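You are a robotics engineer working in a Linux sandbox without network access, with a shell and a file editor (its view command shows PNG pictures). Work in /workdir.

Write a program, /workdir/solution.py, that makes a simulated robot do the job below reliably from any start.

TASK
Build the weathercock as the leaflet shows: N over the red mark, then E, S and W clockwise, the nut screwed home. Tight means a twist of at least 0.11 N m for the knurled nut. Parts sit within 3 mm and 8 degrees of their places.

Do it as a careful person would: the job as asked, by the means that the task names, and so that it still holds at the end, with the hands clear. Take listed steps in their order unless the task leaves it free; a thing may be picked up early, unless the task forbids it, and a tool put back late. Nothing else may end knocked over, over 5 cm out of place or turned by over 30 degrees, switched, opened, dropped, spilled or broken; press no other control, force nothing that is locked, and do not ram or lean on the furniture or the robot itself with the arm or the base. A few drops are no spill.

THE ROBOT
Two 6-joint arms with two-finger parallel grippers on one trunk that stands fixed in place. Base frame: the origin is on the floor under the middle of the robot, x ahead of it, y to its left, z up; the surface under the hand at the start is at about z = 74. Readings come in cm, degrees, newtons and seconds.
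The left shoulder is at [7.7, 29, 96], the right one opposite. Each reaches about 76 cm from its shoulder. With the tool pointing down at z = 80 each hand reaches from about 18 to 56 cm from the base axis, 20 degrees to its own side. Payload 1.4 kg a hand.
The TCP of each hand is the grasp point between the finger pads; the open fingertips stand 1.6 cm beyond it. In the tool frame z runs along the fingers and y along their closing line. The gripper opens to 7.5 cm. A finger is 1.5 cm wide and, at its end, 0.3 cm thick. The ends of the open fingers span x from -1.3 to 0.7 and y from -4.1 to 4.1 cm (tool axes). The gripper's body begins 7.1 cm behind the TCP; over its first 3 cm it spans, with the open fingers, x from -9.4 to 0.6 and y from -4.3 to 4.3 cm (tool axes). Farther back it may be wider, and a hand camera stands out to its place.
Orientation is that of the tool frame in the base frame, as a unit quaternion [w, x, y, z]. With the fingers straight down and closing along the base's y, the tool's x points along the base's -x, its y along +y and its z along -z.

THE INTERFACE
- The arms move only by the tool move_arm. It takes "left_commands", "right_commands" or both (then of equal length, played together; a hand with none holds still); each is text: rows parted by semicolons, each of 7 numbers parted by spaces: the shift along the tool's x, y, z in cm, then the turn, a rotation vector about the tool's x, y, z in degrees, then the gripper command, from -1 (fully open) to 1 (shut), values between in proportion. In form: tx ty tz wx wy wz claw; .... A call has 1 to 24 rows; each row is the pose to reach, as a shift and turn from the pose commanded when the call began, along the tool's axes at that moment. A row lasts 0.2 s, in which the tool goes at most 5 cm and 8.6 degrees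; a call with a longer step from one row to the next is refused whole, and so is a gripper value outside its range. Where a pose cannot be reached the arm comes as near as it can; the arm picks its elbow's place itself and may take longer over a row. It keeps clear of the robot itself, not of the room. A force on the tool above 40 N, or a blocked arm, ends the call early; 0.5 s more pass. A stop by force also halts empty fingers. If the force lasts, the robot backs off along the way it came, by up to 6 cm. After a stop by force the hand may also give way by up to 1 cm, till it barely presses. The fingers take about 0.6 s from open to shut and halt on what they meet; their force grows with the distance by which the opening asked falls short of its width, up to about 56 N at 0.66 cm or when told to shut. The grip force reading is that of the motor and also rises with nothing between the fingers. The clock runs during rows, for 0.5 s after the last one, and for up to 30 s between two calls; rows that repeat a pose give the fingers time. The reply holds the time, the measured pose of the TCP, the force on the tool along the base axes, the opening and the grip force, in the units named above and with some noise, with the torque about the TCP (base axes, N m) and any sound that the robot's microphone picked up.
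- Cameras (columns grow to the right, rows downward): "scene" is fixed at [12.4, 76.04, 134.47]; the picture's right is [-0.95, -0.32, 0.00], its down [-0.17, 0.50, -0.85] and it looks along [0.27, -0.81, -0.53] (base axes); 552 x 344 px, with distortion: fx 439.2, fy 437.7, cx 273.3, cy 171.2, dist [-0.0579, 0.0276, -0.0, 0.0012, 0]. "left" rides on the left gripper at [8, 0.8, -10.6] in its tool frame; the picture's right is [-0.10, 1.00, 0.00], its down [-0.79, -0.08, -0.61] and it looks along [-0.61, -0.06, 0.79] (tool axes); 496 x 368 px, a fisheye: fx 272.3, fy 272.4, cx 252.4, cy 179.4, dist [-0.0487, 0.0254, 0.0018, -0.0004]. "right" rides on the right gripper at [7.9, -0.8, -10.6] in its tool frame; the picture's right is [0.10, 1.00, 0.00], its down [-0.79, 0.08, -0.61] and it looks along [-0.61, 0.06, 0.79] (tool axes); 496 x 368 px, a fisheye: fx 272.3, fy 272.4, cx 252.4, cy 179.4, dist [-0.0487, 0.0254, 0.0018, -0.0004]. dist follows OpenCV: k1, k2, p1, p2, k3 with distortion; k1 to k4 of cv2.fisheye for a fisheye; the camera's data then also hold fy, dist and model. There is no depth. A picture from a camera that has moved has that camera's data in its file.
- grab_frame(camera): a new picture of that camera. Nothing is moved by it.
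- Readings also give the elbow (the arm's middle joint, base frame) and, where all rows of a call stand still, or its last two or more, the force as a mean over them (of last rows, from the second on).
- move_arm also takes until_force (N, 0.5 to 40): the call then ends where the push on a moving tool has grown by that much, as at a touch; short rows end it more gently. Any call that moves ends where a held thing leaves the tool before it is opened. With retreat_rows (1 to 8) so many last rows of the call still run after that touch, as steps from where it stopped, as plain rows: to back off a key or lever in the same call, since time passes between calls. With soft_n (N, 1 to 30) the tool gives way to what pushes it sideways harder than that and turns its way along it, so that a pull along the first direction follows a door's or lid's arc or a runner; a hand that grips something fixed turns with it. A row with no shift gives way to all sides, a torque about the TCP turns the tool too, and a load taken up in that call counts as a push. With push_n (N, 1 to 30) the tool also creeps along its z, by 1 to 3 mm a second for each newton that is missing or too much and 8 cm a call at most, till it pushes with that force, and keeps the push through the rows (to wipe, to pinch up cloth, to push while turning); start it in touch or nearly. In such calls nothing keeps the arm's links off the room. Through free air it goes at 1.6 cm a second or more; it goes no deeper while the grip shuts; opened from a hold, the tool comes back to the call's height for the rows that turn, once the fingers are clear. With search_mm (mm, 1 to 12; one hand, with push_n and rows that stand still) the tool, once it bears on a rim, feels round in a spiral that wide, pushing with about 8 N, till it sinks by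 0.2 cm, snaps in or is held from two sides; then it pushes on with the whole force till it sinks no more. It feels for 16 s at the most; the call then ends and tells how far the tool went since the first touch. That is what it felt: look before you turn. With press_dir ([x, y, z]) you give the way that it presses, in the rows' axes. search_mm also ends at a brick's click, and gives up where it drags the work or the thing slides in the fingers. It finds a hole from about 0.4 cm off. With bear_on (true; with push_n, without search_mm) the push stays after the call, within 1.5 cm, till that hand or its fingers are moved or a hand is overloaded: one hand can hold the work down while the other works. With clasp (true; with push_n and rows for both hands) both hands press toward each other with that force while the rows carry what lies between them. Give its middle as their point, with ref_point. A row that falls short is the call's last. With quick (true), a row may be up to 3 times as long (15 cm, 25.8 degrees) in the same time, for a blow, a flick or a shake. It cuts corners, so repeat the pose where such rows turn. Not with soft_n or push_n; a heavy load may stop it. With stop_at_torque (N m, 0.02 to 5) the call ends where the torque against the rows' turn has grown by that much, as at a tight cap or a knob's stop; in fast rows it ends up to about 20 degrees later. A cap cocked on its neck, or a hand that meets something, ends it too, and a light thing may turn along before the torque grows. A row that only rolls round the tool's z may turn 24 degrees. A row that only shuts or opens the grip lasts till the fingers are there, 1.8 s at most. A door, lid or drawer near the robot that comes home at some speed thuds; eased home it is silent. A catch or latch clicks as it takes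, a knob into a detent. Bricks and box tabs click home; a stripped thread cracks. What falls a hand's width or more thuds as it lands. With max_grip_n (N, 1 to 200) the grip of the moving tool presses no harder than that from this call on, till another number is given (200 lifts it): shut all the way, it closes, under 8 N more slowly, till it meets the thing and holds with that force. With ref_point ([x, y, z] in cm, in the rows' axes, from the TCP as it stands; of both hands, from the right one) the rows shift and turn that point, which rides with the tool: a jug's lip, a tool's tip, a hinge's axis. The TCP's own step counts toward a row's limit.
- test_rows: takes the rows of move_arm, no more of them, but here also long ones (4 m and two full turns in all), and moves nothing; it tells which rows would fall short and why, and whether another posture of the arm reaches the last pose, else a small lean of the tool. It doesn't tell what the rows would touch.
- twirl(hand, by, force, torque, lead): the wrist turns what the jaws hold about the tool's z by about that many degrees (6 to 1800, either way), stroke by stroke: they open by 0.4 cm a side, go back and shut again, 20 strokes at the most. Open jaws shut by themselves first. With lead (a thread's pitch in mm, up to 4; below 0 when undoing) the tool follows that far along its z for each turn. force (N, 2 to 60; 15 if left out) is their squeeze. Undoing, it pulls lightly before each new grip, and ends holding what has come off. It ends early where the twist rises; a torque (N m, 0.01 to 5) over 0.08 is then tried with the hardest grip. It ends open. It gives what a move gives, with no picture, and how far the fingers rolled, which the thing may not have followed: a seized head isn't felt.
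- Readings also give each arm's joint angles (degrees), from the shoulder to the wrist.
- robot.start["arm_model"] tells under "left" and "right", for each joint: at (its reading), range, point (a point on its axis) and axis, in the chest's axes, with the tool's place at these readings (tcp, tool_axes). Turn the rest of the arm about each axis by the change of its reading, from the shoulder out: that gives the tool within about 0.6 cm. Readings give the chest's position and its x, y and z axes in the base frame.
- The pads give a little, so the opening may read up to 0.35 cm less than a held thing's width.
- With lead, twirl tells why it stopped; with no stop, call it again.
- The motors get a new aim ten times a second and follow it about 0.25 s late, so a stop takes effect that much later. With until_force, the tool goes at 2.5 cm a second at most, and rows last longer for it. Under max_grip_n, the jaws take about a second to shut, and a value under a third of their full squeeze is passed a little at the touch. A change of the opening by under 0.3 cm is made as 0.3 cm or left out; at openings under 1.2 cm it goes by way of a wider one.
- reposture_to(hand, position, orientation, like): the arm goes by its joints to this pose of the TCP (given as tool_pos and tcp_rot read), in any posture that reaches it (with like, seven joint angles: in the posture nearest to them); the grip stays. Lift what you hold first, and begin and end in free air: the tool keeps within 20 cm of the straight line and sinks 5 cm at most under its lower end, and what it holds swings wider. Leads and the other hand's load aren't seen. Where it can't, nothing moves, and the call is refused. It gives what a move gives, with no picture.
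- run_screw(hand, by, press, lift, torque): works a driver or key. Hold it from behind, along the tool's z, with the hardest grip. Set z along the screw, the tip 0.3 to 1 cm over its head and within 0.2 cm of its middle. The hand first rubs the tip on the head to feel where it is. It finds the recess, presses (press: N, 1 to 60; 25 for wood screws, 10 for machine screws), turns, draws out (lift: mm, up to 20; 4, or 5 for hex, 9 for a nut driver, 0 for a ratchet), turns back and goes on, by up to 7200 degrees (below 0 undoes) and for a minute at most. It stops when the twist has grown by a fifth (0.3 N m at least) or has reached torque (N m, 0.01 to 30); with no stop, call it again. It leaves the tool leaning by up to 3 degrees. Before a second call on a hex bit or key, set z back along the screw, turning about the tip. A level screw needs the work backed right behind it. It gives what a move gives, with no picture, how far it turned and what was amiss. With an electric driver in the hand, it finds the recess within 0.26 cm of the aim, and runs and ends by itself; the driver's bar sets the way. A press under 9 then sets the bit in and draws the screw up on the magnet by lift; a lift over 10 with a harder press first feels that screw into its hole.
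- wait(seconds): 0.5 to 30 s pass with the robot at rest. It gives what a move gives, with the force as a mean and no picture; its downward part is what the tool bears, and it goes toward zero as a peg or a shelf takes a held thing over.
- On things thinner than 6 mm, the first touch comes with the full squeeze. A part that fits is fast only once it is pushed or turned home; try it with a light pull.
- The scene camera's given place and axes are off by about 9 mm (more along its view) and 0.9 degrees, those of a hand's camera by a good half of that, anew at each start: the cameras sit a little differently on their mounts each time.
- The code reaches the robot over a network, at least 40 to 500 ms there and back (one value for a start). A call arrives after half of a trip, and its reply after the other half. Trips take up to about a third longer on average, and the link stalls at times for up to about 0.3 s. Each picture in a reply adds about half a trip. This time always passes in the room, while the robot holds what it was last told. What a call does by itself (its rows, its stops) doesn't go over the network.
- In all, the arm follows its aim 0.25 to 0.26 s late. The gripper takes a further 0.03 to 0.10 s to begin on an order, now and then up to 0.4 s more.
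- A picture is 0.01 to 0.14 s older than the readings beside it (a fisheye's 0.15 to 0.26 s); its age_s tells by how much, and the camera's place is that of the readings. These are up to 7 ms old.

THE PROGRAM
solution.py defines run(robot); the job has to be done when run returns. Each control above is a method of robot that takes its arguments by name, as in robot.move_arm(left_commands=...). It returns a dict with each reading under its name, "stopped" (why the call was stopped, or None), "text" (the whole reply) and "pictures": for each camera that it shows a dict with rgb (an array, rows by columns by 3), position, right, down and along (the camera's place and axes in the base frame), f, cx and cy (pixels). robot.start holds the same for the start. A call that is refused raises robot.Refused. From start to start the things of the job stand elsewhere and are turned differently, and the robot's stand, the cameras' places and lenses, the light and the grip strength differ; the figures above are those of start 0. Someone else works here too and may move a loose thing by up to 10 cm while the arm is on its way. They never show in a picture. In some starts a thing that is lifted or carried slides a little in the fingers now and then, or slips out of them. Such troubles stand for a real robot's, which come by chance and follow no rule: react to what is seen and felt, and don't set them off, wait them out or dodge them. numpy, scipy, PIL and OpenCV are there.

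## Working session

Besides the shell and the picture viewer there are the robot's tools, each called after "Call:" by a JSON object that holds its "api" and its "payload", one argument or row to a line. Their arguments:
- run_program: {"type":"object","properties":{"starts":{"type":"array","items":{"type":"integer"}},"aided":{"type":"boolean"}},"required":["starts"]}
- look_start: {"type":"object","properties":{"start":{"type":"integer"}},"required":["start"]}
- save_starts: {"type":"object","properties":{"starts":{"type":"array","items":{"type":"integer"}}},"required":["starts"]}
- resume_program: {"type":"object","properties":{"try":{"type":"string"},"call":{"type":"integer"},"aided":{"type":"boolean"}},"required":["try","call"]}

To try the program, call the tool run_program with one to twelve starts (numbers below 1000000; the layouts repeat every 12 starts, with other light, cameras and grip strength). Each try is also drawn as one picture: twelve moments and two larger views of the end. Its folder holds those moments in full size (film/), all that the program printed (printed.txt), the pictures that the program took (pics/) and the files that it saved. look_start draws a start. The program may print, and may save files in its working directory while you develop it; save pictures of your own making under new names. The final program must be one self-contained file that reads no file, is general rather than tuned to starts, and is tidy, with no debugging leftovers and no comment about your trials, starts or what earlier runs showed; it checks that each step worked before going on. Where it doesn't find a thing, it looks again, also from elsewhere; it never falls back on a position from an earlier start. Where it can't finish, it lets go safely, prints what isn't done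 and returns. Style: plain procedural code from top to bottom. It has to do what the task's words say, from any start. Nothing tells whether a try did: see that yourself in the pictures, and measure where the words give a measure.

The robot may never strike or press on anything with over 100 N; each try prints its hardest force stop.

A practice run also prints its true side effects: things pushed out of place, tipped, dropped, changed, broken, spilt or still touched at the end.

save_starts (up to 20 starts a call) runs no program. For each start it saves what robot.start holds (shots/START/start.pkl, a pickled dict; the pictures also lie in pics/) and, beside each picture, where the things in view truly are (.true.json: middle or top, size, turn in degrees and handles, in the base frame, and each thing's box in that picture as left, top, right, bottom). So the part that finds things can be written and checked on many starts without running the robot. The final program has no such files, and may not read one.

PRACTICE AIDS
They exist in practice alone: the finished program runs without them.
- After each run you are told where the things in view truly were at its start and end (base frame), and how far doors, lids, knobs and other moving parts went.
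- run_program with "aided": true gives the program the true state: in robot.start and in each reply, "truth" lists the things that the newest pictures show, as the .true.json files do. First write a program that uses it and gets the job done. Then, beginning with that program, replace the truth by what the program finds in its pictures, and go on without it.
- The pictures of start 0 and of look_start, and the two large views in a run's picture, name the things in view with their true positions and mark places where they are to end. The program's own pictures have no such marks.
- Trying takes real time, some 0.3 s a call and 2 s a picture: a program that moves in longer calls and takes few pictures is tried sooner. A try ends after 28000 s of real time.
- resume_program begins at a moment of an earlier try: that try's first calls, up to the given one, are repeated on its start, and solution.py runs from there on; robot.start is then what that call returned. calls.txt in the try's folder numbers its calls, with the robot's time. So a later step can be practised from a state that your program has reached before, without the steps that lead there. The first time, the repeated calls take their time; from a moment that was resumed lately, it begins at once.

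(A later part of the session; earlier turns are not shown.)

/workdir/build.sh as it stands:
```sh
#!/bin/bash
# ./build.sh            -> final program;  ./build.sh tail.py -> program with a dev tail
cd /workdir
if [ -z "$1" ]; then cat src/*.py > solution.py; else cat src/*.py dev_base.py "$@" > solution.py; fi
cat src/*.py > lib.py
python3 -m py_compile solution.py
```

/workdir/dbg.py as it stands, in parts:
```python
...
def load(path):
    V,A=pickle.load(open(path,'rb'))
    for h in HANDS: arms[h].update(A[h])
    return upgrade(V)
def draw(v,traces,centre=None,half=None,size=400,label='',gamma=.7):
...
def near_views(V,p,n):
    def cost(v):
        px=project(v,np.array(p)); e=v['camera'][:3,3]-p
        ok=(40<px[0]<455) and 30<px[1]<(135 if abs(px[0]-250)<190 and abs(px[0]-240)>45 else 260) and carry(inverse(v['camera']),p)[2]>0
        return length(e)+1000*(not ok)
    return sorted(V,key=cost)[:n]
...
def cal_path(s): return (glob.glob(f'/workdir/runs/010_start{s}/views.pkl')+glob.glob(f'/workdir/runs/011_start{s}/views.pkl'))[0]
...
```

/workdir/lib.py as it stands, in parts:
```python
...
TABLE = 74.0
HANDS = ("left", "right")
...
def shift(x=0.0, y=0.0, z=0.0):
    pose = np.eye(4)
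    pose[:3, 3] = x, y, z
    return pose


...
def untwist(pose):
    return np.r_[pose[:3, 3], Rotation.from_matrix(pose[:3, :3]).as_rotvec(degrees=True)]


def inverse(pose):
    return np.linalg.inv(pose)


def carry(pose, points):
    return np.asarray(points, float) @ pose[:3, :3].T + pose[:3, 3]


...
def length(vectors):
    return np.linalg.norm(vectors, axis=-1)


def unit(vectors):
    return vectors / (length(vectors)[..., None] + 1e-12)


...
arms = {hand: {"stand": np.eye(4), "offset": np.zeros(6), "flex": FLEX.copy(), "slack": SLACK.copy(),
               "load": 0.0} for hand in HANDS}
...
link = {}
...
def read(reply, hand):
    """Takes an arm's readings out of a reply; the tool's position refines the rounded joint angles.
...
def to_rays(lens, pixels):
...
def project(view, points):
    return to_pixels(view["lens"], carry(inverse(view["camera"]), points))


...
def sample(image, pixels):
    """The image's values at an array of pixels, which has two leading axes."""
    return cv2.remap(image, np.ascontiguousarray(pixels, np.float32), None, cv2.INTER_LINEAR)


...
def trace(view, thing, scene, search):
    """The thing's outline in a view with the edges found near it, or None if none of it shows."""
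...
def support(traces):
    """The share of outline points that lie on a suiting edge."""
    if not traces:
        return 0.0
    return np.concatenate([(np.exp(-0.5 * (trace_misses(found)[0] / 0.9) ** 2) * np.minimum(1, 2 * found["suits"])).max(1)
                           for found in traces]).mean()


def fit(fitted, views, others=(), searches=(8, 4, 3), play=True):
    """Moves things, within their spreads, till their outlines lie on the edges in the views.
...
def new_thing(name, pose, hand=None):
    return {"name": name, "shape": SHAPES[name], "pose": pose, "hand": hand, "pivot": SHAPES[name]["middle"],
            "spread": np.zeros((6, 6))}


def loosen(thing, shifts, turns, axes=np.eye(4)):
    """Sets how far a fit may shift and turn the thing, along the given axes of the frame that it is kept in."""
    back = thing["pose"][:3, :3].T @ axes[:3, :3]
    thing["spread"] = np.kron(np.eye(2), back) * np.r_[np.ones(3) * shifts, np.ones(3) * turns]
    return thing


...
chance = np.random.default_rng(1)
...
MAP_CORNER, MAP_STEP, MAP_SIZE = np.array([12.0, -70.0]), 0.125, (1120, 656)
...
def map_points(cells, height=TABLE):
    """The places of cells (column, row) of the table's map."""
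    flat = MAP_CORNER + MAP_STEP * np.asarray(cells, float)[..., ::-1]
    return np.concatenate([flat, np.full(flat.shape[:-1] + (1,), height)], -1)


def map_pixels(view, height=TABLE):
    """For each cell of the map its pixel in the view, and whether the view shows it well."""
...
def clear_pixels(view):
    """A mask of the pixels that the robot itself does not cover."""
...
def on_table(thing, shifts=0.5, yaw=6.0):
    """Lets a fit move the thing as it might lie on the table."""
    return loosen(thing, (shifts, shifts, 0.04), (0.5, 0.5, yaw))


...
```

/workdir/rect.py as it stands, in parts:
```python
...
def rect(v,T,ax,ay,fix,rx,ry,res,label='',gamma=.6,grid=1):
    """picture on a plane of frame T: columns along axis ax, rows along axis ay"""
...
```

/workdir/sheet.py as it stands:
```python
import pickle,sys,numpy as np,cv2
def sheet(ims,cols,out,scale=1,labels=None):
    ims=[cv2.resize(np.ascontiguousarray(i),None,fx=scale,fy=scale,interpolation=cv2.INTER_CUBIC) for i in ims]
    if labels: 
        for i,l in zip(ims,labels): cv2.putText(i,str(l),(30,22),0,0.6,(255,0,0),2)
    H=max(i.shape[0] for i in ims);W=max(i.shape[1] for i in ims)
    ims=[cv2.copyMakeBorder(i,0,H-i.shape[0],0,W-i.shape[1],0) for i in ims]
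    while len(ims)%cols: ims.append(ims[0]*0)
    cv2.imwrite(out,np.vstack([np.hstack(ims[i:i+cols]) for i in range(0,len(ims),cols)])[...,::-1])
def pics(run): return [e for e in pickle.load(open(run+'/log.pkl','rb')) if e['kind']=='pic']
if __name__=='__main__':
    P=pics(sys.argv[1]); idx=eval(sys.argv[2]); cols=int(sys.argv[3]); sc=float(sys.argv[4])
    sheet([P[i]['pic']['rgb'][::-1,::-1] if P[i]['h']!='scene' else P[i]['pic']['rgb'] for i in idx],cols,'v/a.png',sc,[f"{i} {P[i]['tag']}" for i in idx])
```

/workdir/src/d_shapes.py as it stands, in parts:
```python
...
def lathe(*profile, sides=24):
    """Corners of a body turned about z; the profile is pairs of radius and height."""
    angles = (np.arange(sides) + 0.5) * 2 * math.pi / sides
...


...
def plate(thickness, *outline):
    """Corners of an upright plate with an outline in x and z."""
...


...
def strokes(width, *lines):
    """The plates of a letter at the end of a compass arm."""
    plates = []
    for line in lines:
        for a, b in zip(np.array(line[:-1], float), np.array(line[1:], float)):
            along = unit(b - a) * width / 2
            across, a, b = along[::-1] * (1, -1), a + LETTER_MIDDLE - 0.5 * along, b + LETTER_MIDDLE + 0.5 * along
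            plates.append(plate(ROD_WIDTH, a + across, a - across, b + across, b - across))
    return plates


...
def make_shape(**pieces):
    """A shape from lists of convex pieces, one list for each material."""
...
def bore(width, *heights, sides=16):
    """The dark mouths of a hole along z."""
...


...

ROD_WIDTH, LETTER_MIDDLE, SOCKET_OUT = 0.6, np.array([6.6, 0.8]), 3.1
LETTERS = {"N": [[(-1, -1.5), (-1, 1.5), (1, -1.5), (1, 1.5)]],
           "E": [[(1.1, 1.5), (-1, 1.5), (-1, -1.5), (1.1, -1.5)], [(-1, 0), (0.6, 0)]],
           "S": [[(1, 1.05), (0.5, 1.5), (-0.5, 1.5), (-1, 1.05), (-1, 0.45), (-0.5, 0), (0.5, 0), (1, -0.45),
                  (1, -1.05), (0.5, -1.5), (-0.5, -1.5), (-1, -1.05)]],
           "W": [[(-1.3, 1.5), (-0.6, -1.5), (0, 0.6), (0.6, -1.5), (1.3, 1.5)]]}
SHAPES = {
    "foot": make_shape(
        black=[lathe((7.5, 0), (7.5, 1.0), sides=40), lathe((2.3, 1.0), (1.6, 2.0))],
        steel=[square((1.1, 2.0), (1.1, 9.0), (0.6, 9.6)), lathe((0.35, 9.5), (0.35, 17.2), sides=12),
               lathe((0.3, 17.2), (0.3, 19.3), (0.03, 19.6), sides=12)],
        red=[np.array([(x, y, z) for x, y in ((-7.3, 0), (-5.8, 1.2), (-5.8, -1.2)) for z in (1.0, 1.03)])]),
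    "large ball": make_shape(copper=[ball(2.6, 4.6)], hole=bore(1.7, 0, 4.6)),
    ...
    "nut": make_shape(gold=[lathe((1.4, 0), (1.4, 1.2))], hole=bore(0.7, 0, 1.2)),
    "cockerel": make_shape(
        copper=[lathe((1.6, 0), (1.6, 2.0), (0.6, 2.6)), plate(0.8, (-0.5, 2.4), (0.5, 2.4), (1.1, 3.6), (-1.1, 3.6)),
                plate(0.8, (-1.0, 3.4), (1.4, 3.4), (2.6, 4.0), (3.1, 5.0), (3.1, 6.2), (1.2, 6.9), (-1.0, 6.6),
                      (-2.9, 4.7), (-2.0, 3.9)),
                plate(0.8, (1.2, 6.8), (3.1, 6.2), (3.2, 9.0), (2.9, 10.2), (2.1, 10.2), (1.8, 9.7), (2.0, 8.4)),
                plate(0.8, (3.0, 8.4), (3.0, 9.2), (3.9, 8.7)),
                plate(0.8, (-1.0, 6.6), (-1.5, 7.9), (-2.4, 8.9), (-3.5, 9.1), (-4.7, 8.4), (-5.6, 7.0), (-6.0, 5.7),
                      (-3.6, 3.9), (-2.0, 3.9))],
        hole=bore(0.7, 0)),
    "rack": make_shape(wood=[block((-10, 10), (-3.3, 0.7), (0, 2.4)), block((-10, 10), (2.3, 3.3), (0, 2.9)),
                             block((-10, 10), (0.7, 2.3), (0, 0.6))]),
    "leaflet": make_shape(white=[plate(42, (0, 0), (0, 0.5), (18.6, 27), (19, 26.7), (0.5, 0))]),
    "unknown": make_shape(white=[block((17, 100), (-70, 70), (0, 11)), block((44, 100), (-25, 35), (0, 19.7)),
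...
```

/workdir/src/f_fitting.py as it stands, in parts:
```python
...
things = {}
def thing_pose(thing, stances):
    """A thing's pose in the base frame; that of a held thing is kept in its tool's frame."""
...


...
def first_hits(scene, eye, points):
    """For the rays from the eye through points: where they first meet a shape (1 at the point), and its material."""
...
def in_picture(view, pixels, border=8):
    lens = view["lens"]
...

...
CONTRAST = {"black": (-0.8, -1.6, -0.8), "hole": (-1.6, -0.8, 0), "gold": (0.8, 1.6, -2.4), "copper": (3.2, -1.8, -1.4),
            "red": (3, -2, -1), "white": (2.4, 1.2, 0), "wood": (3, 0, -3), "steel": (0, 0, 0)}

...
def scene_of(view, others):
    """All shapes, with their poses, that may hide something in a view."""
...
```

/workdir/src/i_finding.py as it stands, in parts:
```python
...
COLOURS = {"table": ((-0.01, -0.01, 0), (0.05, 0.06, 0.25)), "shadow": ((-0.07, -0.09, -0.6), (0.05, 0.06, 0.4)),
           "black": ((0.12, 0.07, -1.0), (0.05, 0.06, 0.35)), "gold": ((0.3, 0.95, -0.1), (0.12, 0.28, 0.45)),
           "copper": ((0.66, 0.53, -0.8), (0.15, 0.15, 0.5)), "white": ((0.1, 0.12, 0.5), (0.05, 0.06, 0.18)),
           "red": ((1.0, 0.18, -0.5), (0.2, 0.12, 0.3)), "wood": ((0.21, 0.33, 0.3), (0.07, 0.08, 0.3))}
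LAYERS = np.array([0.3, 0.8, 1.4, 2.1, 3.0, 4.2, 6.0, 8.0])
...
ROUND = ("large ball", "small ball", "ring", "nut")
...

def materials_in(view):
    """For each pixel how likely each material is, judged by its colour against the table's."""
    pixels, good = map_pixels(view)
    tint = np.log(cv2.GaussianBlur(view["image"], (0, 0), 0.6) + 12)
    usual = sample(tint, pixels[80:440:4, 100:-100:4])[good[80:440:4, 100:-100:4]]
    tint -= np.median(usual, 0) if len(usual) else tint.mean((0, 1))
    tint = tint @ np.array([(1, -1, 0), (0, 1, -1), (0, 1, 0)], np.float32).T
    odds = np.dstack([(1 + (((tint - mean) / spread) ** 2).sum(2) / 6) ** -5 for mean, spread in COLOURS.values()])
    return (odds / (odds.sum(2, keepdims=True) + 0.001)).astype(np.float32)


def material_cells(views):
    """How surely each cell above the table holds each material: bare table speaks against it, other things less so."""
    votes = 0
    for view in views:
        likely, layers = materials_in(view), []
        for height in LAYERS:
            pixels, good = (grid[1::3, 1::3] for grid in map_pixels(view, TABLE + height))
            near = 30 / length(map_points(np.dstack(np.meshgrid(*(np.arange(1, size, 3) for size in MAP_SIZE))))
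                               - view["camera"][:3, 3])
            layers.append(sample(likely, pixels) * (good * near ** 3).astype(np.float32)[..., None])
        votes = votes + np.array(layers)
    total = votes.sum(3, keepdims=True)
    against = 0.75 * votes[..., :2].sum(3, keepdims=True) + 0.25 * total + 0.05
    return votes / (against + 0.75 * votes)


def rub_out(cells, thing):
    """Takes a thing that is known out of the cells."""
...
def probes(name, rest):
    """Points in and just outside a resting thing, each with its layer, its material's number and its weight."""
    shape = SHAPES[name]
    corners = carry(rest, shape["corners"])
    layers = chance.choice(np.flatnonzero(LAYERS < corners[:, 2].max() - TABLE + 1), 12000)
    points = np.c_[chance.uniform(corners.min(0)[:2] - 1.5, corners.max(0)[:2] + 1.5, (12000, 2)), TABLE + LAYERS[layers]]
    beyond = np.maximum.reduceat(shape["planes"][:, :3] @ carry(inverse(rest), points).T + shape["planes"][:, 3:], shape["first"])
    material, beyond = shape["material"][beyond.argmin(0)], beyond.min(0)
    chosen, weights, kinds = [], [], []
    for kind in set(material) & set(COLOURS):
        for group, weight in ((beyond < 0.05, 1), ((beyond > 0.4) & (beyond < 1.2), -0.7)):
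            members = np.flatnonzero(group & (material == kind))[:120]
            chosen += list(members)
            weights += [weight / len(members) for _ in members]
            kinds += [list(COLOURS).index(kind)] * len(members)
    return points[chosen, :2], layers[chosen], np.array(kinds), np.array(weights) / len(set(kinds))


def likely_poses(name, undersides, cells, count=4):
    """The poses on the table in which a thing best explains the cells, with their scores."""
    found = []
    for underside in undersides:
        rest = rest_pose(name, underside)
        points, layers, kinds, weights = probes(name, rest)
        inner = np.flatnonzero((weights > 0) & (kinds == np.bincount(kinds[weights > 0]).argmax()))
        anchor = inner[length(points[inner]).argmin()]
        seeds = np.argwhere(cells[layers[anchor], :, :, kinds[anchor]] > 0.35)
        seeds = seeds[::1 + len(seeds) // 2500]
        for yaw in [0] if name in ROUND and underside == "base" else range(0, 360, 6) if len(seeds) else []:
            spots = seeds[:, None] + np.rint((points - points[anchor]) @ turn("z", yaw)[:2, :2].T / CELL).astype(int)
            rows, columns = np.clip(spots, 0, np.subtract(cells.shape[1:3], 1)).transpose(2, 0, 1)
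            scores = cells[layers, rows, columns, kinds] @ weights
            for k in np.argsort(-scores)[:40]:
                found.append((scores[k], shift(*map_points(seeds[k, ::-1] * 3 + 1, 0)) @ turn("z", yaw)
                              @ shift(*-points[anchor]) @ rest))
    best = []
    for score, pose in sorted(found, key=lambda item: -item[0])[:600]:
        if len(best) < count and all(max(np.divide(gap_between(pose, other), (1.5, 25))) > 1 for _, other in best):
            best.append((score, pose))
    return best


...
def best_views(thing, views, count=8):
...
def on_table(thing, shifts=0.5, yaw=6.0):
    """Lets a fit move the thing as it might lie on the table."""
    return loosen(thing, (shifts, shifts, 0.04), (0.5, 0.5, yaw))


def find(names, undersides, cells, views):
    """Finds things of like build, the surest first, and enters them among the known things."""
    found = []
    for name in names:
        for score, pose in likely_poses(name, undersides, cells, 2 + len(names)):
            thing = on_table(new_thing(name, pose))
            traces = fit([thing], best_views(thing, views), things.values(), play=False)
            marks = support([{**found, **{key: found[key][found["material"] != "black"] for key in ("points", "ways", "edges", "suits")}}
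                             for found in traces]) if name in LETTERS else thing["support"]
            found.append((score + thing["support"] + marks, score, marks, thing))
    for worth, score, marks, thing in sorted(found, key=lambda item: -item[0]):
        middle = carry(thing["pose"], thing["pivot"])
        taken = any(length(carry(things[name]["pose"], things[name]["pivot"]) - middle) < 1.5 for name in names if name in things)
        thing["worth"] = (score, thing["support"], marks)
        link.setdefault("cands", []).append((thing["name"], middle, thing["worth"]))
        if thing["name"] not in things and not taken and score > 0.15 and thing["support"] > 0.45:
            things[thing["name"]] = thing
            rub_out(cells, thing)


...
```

```bash
cd /workdir && cat > t1.py <<'E'
from dbg import *
from rect import rect
V=load('all0.pkl'); V=V[:26]+V[38:]; P=pickle.load(open('poses0.pkl','rb')); out=[]
def over(im,sh,rx,ry,res):
    for pc,m in zip(sh['pieces'],sh['material']):
        h=cv2.convexHull((((pc[:,[0,2]]-(rx[0],ry[0]))/res)*16).astype(np.int32)); cv2.polylines(im,[h],True,(255,0,255),1,cv2.LINE_AA,4)
    return im
for n in 'NESW':
    t=on_table(new_thing(n,P[n])); c=carry(t['pose'],[5,0,.8]); vs=near_views(V,c,60)
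    vs=sorted(vs,key=lambda v:length(v['camera'][:3,3]-c)/unit(v['camera'][:3,3]-c)[2]**2)[:3]
    fit([t],vs+near_views(V,c,4))
    rx,ry=(-1.5,9),(-2.2,3.3)
    im=np.mean([rect(v,t['pose'],0,2,.25,rx,ry,.012,n,grid=.5) for v in vs[:2]],0).astype(np.uint8)
    out.append(over(im,t['shape'],rx,ry,.012)[::-1])
t=on_table(new_thing('cockerel',P['cockerel'])); c=carry(t['pose'],[0,0,5]); vs=near_views(V,c,40); fit([t],vs[:6])
vs=sorted(vs,key=lambda v:length(v['camera'][:3,3]-c)/abs(unit(v['camera'][:3,3]-c)@t['pose'][:3,1])**3)
sheet(out,2,'v/a.png'); out=[]
for v in vs[:2]:
    rx,ry=(-7,5),(-.5,11); sg=np.sign((v['camera'][:3,3]-c)@t['pose'][:3,1]); print(carry(inverse(t['pose']),v['camera'][:3,3]))
    out.append(over(rect(v,t['pose'],0,2,.4*sg,rx,ry,.014),t['shape'],rx,ry,.014)[::-1])
sheet(out,2,'v/b.png')
E
python3 t1.py
```

```text
[-10.49 -28.03   8.43]
[ -8.   -15.23  13.63]
```

View /workdir/v/a.png

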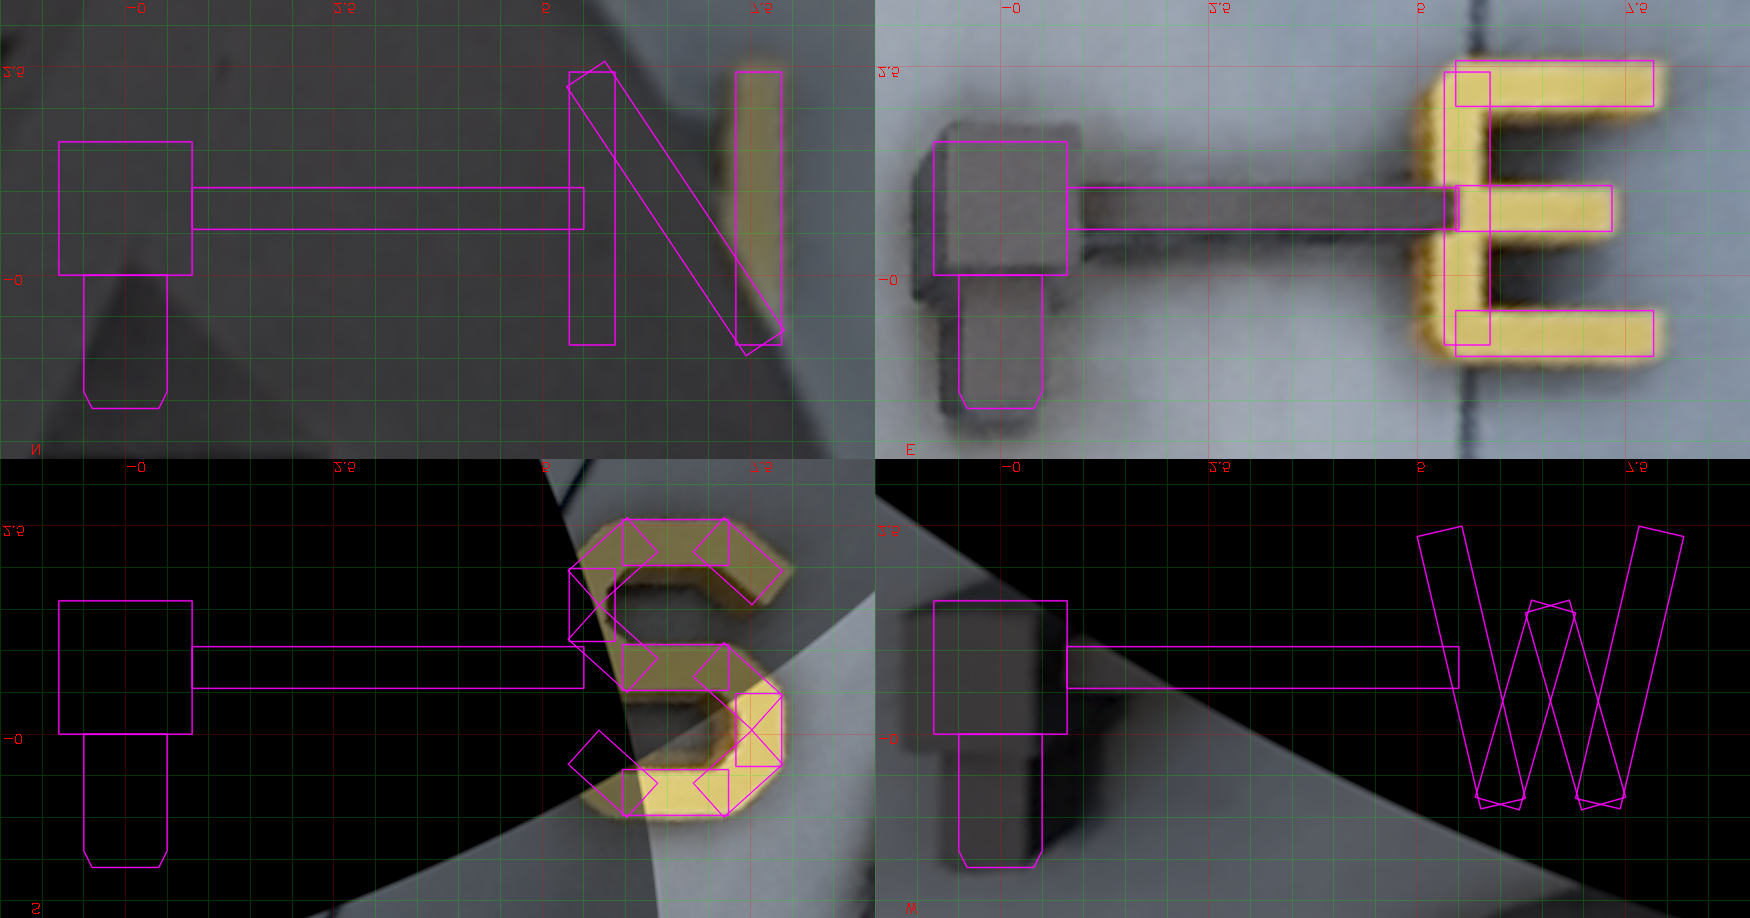

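View /workdir/v/b.png

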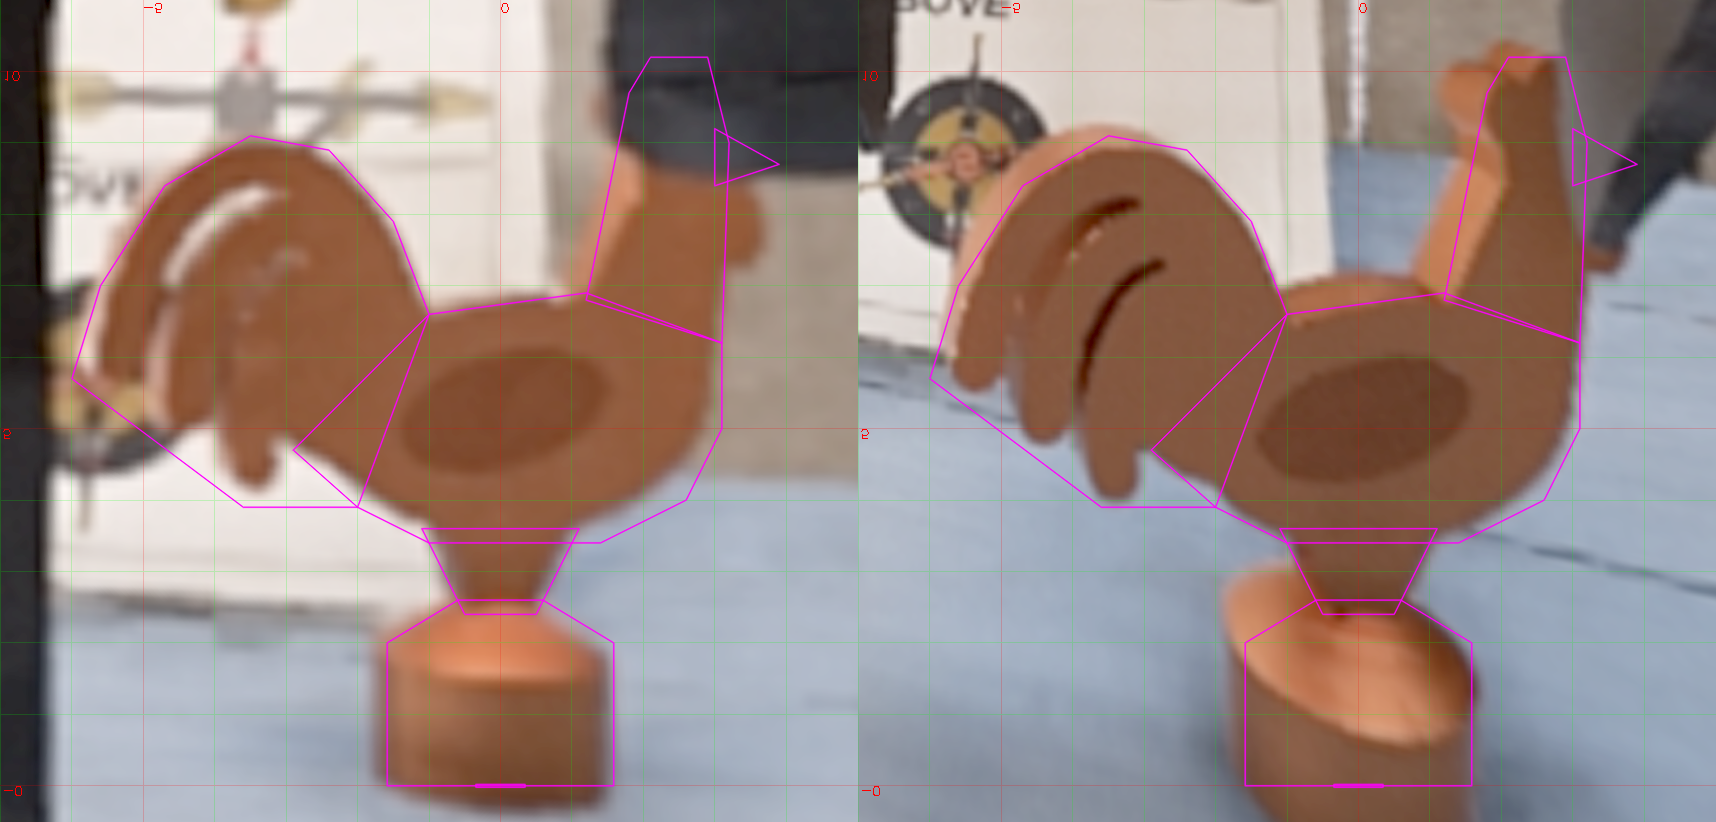

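```bash
cd /workdir && python3 - <<'E'
p='/workdir/src/d_shapes.py'; s=open(p).read()
a=s.index('    "cockerel": make_shape('); b=s.index('    "rack"')
s=s[:a]+'''    "cockerel": make_shape(
        copper=[lathe((1.6, 0), (1.6, 2.0), (0.6, 2.6)), plate(0.8, (-0.5, 2.4), (0.5, 2.4), (1.0, 3.7), (-1.0, 3.7)),
                plate(0.8, (-1.0, 3.65), (1.0, 3.6), (2.0, 4.05), (2.75, 4.7), (3.0, 5.5), (3.1, 6.8), (0.4, 6.85),
                      (-1.2, 6.6), (-3.0, 4.9)),
                plate(0.8, (1.3, 6.8), (3.1, 6.8), (3.7, 7.6), (3.7, 8.8), (2.9, 9.4), (2.1, 8.5)),
                plate(0.8, (2.1, 8.5), (3.4, 9.0), (3.2, 10.0), (2.4, 10.25), (1.8, 9.7)),
                plate(0.8, (-1.0, 6.6), (-1.55, 7.9), (-2.4, 8.8), (-3.4, 9.0), (-4.4, 8.5), (-5.2, 7.4), (-5.65, 5.8),
                      (-3.5, 4.2), (-2.9, 4.9))],
        hole=bore(0.7, 0)),
'''+s[b:]
s=s.replace('''for z in (1.0, 1.03)]''','''for z in (0.7, 1.03)]''')
s=s.replace("a + LETTER_MIDDLE - 0.5 * along, b + LETTER_MIDDLE + 0.5 * along","a + LETTER_MIDDLE - 0.6 * along, b + LETTER_MIDDLE + 0.6 * along")
s=s.replace("ROD_WIDTH, LETTER_MIDDLE, SOCKET_OUT = 0.6,","ROD_WIDTH, LETTER_MIDDLE, SOCKET_OUT = 0.5,")
a=s.index('LETTERS = {'); b=s.index('SHAPES = {')
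s=s[:a]+'''LETTERS = {"N": [[(-1.1, -1.5), (-1.1, 1.5), (1.1, -1.5), (1.1, 1.5)]],
           "E": [[(1.1, 1.5), (-1.1, 1.5), (-1.1, -1.5), (1.1, -1.5)], [(-1.1, 0), (0.6, 0)]],
           "S": [[(1.1, 1.05), (0.5, 1.5), (-0.5, 1.5), (-1.1, 1.05), (-1.1, 0.45), (-0.5, 0), (0.5, 0), (1.1, -0.45),
                  (1.1, -1.05), (0.5, -1.5), (-0.5, -1.5), (-1.1, -1.05)]],
           "W": [[(-1.3, 1.5), (-0.6, -1.5), (0, 0.6), (0.6, -1.5), (1.3, 1.5)]]}
'''+s[b:]
open(p,'w').write(s)

p='/workdir/src/i_finding.py'; s=open(p).read()
a=s.index('def materials_in'); b=s.index('def material_cells')
s=s[:a]+'''def materials_of(view, colours):
    """For an array of a view's colours how likely each material is, judged against the colour of the table."""
    if "usual" not in view:
        spots = map_points(np.dstack(np.meshgrid(np.arange(100, 1020, 8), np.arange(80, 520, 8))))
        pixels = project(view, spots)
        shown = in_picture(view, pixels) & (sample(clear_pixels(view), pixels) > 0)
        view["usual"] = np.median(sample(view["image"], pixels)[shown], 0) if shown.sum() > 200 else (115, 125, 140)
    tint = np.log((colours + 12) / np.add(view["usual"], 12)) @ np.array([(1, -1, 0), (0, 1, -1), (0, 1, 0)]).T
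    odds = np.stack([(1 + (((tint - mean) / spread) ** 2).sum(-1) / 6) ** -5 for mean, spread in COLOURS.values()], -1)
    return (odds / (odds.sum(-1, keepdims=True) + 0.001)).astype(np.float32)


'''+s[b:]
s=s.replace('''        likely, layers = materials_in(view), []
        for height in LAYERS:
            pixels, good = (grid[1::3, 1::3] for grid in map_pixels(view, TABLE + height))
            near = 30 / length(map_points(np.dstack(np.meshgrid(*(np.arange(1, size, 3) for size in MAP_SIZE))))
                               - view["camera"][:3, 3])
            layers.append(sample(likely, pixels) * (good * near ** 3).astype(np.float32)[..., None])
''','''        likely, layers = materials_of(view, cv2.GaussianBlur(view["image"], (0, 0), 0.6)), []
        near = (30 / length(places - view["camera"][:3, 3])).astype(np.float32) ** 3
        for height in LAYERS:
            pixels, good = (grid[1::3, 1::3] for grid in map_pixels(view, TABLE + height))
            layers.append(sample(likely, pixels) * (good * near)[..., None])
''').replace("    votes = 0\n","    places, votes = map_points(np.dstack(np.meshgrid(*(np.arange(1, size, 3) for size in MAP_SIZE)))), 0\n")
s=s.replace('''    material, beyond = shape["material"][beyond.argmin(0)], beyond.min(0)
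    chosen, weights, kinds = [], [], []
    for kind in set(material) & set(COLOURS):
        for group, weight in ((beyond < 0.05, 1), ((beyond > 0.4) & (beyond < 1.2), -0.7)):
            members = np.flatnonzero(group & (material == kind))[:120]
''','''    chosen, weights, kinds = [], [], []
    for kind in sorted(set(shape["material"]) & set(COLOURS)):
        own = beyond[shape["material"] == kind].min(0)
        for group, weight in ((own < 0.05, 1), ((beyond.min(0) > 0.4) & (own < 1.2), -0.7)):
            members = np.flatnonzero(group)[:120]
''')
s=s.replace("/ len(set(kinds))","/ len(set(kinds))")
a=s.index('def find(names')
s=s[:a]+'''def likeness(thing, views):
    """How well the pictures show the thing's brightest material just where it should be, from -1 to 1."""
    kind = min(set(thing["shape"]["material"]) & set(COLOURS), key=("red", "gold", "copper", "white", "wood").count)
    kind = next(kind for kind in ("red", "gold", "copper", "white", "wood") if kind in thing["shape"]["material"])
    others = [other for other in things.values() if other["name"] != thing["name"]]
    corners = np.vstack([piece for piece, made in zip(thing["shape"]["pieces"], thing["shape"]["material"]) if made == kind])
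    expected, seen = [], []
    for view in views:
        eye, pose = view["camera"][:3, 3], thing_pose(thing, view["stances"])
        box = project(view, carry(pose, corners))
        step = max(1, np.ptp(box, axis=0).max() / 50)
        pixels = np.dstack(np.meshgrid(*(np.arange(low - 3 * step, high + 3 * step, step) for low, high in zip(box.min(0), box.max(0)))))
        ends = carry(view["camera"], to_rays(view["lens"], pixels).reshape(-1, 3) * length(carry(pose, corners.mean(0)) - eye))
        own, made = first_hits([(thing["shape"], pose)], eye, ends)
        other, other_made = first_hits(scene_of(view, others), eye, ends)
        valid = in_picture(view, pixels).ravel() & (other > np.minimum(own, 1.05)) & ((other_made != kind) | (own < other))
        expected.append(cv2.GaussianBlur((made == kind).reshape(pixels.shape[:2]).astype(float), (0, 0), 0.6).ravel()[valid])
        seen.append(materials_of(view, sample(view["image"], pixels))[..., list(COLOURS).index(kind)].ravel()[valid])
    expected, seen = np.concatenate(expected), np.concatenate(seen)
    return np.corrcoef(expected, seen + 0.02 * chance.normal(size=len(seen)))[0, 1] if expected.sum() > 10 else 0.0


def find(names, undersides, cells, views):
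    """Finds things of like build, the surest first, and enters them among the known things."""
    found = []
    for name in names:
        for score, pose in likely_poses(name, undersides, cells, 2 + 2 * len(names)):
            thing = on_table(new_thing(name, pose))
            chosen = best_views(thing, views)
            fit([thing], chosen, things.values(), play=False)
            marks = likeness(thing, chosen)
            found.append((score + thing["support"] + 2 * marks, score, marks, thing))
    for worth, score, marks, thing in sorted(found, key=lambda item: -item[0]):
        middle = carry(thing["pose"], thing["pivot"])
        taken = any(length(carry(things[name]["pose"], things[name]["pivot"]) - middle) < 1.5 for name in names if name in things)
        thing["worth"] = (score, thing["support"], 2 * marks)
        link.setdefault("cands", []).append((thing["name"], middle, thing["worth"]))
        if thing["name"] not in things and not taken and worth > 1.2:
            things[thing["name"]] = thing
            rub_out(cells, thing)


def survey(views):
    cells = material_cells(views)
    things.clear()
    for name in ("foot", "leaflet", "rack", "hub", "arrow", "cockerel", "large ball", "small ball"):
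        find([name], ["base"], cells, views)
    find(list(LETTERS), ["back", "front", "base"], cells, views)
    for name in ("nut", "ring"):
        find([name], ["base"], cells, views)


'''
s=s.replace('''    kind = min(set(thing["shape"]["material"]) & set(COLOURS), key=("red", "gold", "copper", "white", "wood").count)\n''','')
open(p,'w').write(s)
p='/workdir/src/d_shapes.py'; s=open(p).read()
s=s.replace('''make_shape(white=[plate(42, (0, 0), (0, 0.5), (18.6, 27), (19, 26.7), (0.5, 0))])''','''make_shape(white=[plate(42, (0, 0), (0, 0.5), (18.6, 27), (19, 26.7), (0.5, 0))],
                          stand=[plate(30, (3, 0), (12, 13), (19, 0))])''')
open(p,'w').write(s)
E
sed -i 's/"steel": (0, 0, 0)}/"steel": (0, 0, 0), "stand": (0, 0, 0)}/' src/f_fitting.py
./build.sh; python3 t4.py "[0,6]"
```

```text
layout 0 29 missing []
  foot 0.02/1 (0.64 0.86 1.73; +1.18) | leaflet [  19.4   -0.5   -0.1   -0.6    0.9 -176.7] (0.39 0.06) | rack [-2.6 29.8 -0.   0.5  0.2  1.2] (0.62 0.91) | hub 0.05/1 (0.64 0.84 1.83; +3.30) | arrow 0.02/0 (0.65 0.82 1.75; +3.22) | cocke 0.11/1 (0.63 0.82 1.86; +0.84) | large 0.04/0 (0.66 0.88 1.68; +1.58) | small 0.02/0 (0.73 0.86 1.74; +3.33) | N 0.02/0 (0.68 0.76 1.77; +0.29) | W 0.02/1 (0.71 0.76 1.74; +0.29) | E 0.02/0 (0.72 0.79 1.69; +0.36) | S 0.02/0 (0.71 0.61 1.63; +0.11) | nut BAD 87.01/0 (0.34 0.34 0.90; +0.30) | ring 0.04/0 (0.62 0.82 1.77; +1.94)
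layout 6 27 missing []
  foot 0.05/0 (0.67 0.86 1.70; +1.23) | leaflet [20.2  4.1  0.2  0.8  2.4 -1.6] (0.35 0.45) | rack [-2.1 30.  -0.   0.2  0.1  0.3] (0.46 0.82) | hub 0.01/-0 (0.65 0.85 1.81; +3.31) | arrow 0.06/0 (0.61 0.77 1.71; +1.99) | cocke 0.09/0 (0.63 0.72 1.83; +0.71) | large 0.03/0 (0.73 0.81 1.74; +1.58) | small 0.01/0 (0.79 0.85 1.84; +3.48) | S 0.02/1 (0.69 0.78 1.79; +0.35) | E 0.04/1 (0.64 0.82 1.77; +0.32) | W 0.03/2 (0.69 0.76 1.74; +0.49) | N 0.03/1 (0.62 0.79 1.72; +0.42) | nut 0.01/0 (0.78 0.94 1.89; +2.63) | ring 0.08/0 (0.74 0.76 1.75; +2.37)
```

```bash
cd /workdir && cat > tune.py <<'E'
from dbg import *
import lib,time
DATA={}
def data(s):
    if s not in DATA:
        V=load(cal_path(s)); DATA[s]=(V,{h:dict(arms[h]) for h in HANDS},pickle.load(open(f'v/found{s}.pkl','rb')))
    V,A,P=DATA[s]
    for h in HANDS: arms[h].update(A[h])
    things.clear(); things.update({n:new_thing(n,T) for n,T in P.items()})
    return V
def tune(build,p,steps,cases,passes=3,refit=True):
    """cases: list of (activate,thing,views,others)"""
    def score(p):
        sh=build(**p); tot=[]
        for act,t,vs,others in cases:
            t['shape']=sh; tr=[f for v in vs if (f:=trace(v,t,scene_of(v,others)+[(sh,thing_pose(t,v['stances']))],3))]
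            if tr: tot.append(support(tr))
        return np.mean(tot)
    for k in range(passes):
        sh=build(**p)
        for act,t,vs,others in cases: act(); t['shape']=sh; fit([t],vs,others,(5,3,3),False)
        s0=score(p); print(k,round(s0,4),{a:round(float(b),3) for a,b in p.items()})
        for n,d in steps.items():
            a=score({**p,n:p[n]-d}); b=score({**p,n:p[n]+d}); c=a+b-2*s0
            m=np.clip((a-b)/2/c,-1.5,1.5) if c<-1e-5 else 1.5*np.sign(b-a)
            p[n]+=m*d; s0=score(p)
    print(round(s0,4),{a:round(float(b),3) for a,b in p.items()}); return p
if __name__=='__main__':
    def build(w,x,z,z0): return make_shape(white=[plate(w,(0,z0),(0.1,z0),(x,z),(x+.1,z))])
    cases=[];out=[]
    for s in (0,6):
        V=data(s); t=new_thing('leaflet',things['foot']['pose']@shift(18,-2 if s==0 else 3,0)); t['shape']=build(42,19,26.8,0); loosen(t,(3,3,.04),(.3,.3,8))
        vs=best_views(t,V,10); tr=fit([t],vs,[],(30,20,12,6,3),False); print(t['support'],untwist(t['pose']))
        cases.append((lambda s=s:data(s),t,vs,[]))
    p=tune(build,dict(w=42,x=19,z=26.8,z0=0.),dict(w=.4,x=.25,z=.25,z0=.15),cases,5)
    for act,t,vs,_ in cases:
        act(); tr=fit([t],vs,[],(4,3),False); out+=[draw(v,tr,size=500) for v in vs[:3]]; print(untwist(inverse(things['foot']['pose'])@t['pose']))
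    sheet(out,3,'v/a.png')
E
python3 tune.py
```

```text
0.5377293163428692 [70.81 -7.88 74.31 -0.78  1.84  1.03]
0.462444093517862 [72.15 13.96 74.56  0.41  2.47 -3.13]
0 0.5231 {'w': 42.0, 'x': 19.0, 'z': 26.8, 'z0': 0.0}
1 0.5534 {'w': 42.167, 'x': 18.625, 'z': 26.593, 'z0': 0.016}
2 0.5747 {'w': 42.303, 'x': 18.25, 'z': 26.574, 'z0': 0.03}
3 0.5959 {'w': 42.391, 'x': 17.875, 'z': 26.533, 'z0': 0.044}
4 0.6161 {'w': 42.42, 'x': 17.5, 'z': 26.491, 'z0': 0.061}
0.6416 {'w': 42.397, 'x': 17.125, 'z': 26.455, 'z0': 0.08}
[18.01 -2.06  0.4  -0.13  1.69  4.14]
[19.59  3.49  0.56 -0.13  1.86 -3.51]
```

View /workdir/v/a.png

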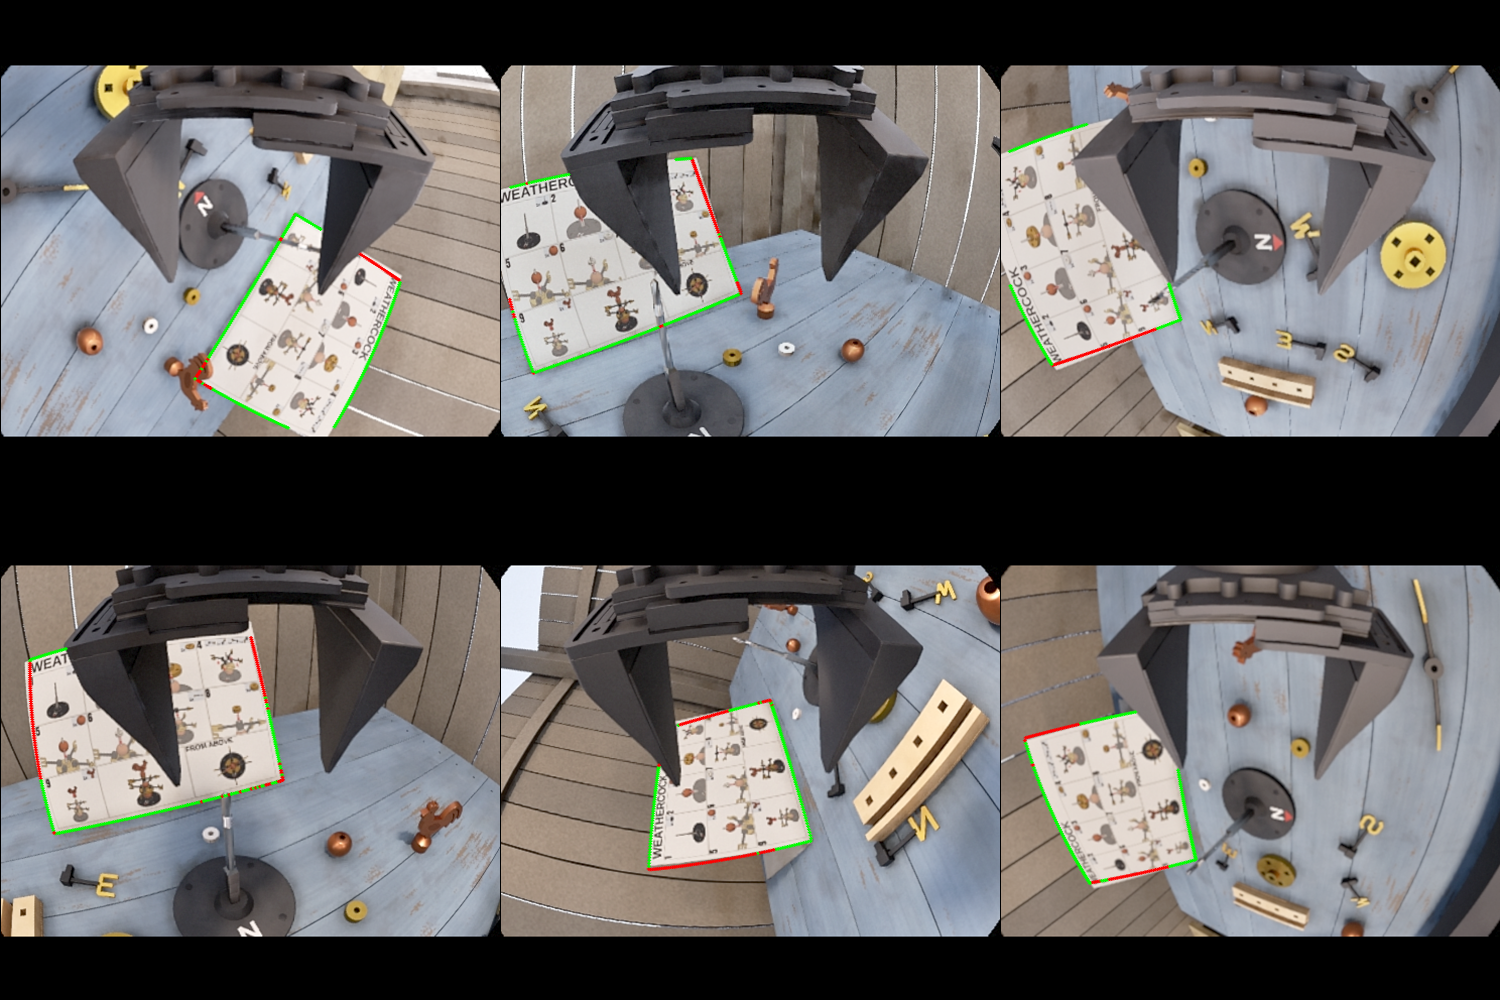

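```bash
cd /workdir && python3 - <<'E'
p='/workdir/src/d_shapes.py'; s=open(p).read()
s=s.replace("plate(42, (0, 0), (0, 0.5), (18.6, 27), (19, 26.7), (0.5, 0))","plate(43, (0, 0.3), (18, 26.6), (18.3, 26.4), (0.4, 0))")
open(p,'w').write(s)
p='/workdir/src/i_finding.py'; s=open(p).read()
s=s.replace('''        for yaw in [0] if name in ROUND and underside == "base" else range(0, 360, 6) if len(seeds) else []:
''','''        yaws = range(-30, 31, 3) if name == "leaflet" else [0] if name in ROUND and underside == "base" else range(0, 360, 6)
        for yaw in yaws:
''')
s=s.replace('''            thing = on_table(new_thing(name, pose))
            chosen = best_views(thing, views)
            fit([thing], chosen, things.values(), play=False)
''','''            thing = on_table(new_thing(name, pose), 0.3 + SHAPES[name]["radius"] / 15)
            chosen = best_views(thing, views)
            fit([thing], chosen, things.values(), (24, 12, 6, 3) if name == "leaflet" else (8, 4, 3), play=False)
''').replace("(shifts, shifts, 0.04), (0.5, 0.5, yaw)","(shifts, shifts, 0.03), np.r_[[0.8 / thing[\"shape\"][\"radius\"]] * 2, yaw]")
open(p,'w').write(s)
E
./build.sh; (python3 t4.py "range(6)" > a.txt &  python3 t4.py "range(6,12)" > b.txt; wait); cat a.txt b.txt | python3 -c "
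import sys,re
for l in sys.stdin:
    if l.startswith('layout'): print(l.strip()); continue
    print('   ',' | '.join(x for x in l.strip().split(' | ') if 'BAD' in x or x.startswith(('leaf','rack')) or float(x.split('+')[-1][:-1])<.2))"
```

```text
layout 0 56 missing []
    leaflet [18.5 -1.9 -0.2 -0.   0.   4.5] (0.31 0.60) | rack [-2.6 29.8 -0.   0.   0.   1.1] (0.56 0.91) | S 0.02/0 (0.68 0.63 1.63; +0.10)
layout 1 53 missing []
    leaflet [13.3 -1.7 -0.2  0.  -0.1 -6.7] (0.33 0.62) | rack [-2.3 29.7 -0.1  0.  -0.   0.5] (0.58 0.81)
layout 2 52 missing []
    leaflet [18.4  0.6 -0.2 -0.   0.   0.3] (0.31 0.63) | rack [-1.9 29.9  0.   0.  -0.  -0.2] (0.50 0.79)
layout 3 51 missing []
    leaflet [ 20.3 -13.7  -0.1   0.    0.    3.2] (0.37 0.59) | rack [-2.3 29.9 -0.  -0.   0.   0.7] (0.58 0.80) | W 0.03/1 (0.67 0.79 1.79; +0.15) | N 0.04/0 (0.65 0.81 1.76; +0.12)
layout 4 53 missing []
    leaflet [16.9  3.  -0.1  0.  -0.  -1. ] (0.38 0.54) | rack [-1.9 29.8 -0.  -0.   0.  -0.2] (0.63 0.88)
layout 5 57 missing []
    leaflet [19.   3.2 -0.1 -0.  -0.   3.1] (0.32 0.56) | rack [-2.5 29.7 -0.   0.   0.   1.1] (0.51 0.89)
layout 6 55 missing []
    leaflet [20.2  3.5 -0.  -0.   0.  -3.4] (0.34 0.60) | rack [-1.9 30.  -0.   0.   0.  -0.3] (0.46 0.82)
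layout 7 57 missing []
    leaflet [20.1  5.1 -0.1 -0.   0.  -0.6] (0.32 0.59) | rack [-2.4 29.9 -0.   0.   0.1  0.8] (0.55 0.86)
layout 8 54 missing []
    leaflet [19.1  5.4 -0.2  0.   0.   4.4] (0.30 0.55) | rack [-2.  29.6  0.   0.1  0.1  0.3] (0.59 0.81)
layout 9 51 missing []
    leaflet [18.7 -9.3 -0.1  0.  -0.1  4.6] (0.37 0.52) | rack [-2.2 29.7 -0.   0.  -0.   0.2] (0.52 0.86) | S 0.01/0 (0.75 0.67 1.66; +0.19)
layout 10 53 missing []
    leaflet [20.3 -6.  -0.1  0.   0.   0.8] (0.32 0.64) | rack [-2.1 29.8 -0.1  0.   0.   0.2] (0.56 0.86) | E 0.03/1 (0.58 0.69 1.77; +0.02)
layout 11 53 missing []
    leaflet [19.1 -3.3 -0.1 -0.   0.  -3.4] (0.36 0.57) | rack [-1.9 29.9  0.   0.   0.   0.2] (0.52 0.81) | S 0.01/0 (0.74 0.76 1.73; +0.08) | E 0.05/2 (0.62 0.80 1.75; +0.02) | N 0.02/1 (0.68 0.75 1.67; +0.19)
```

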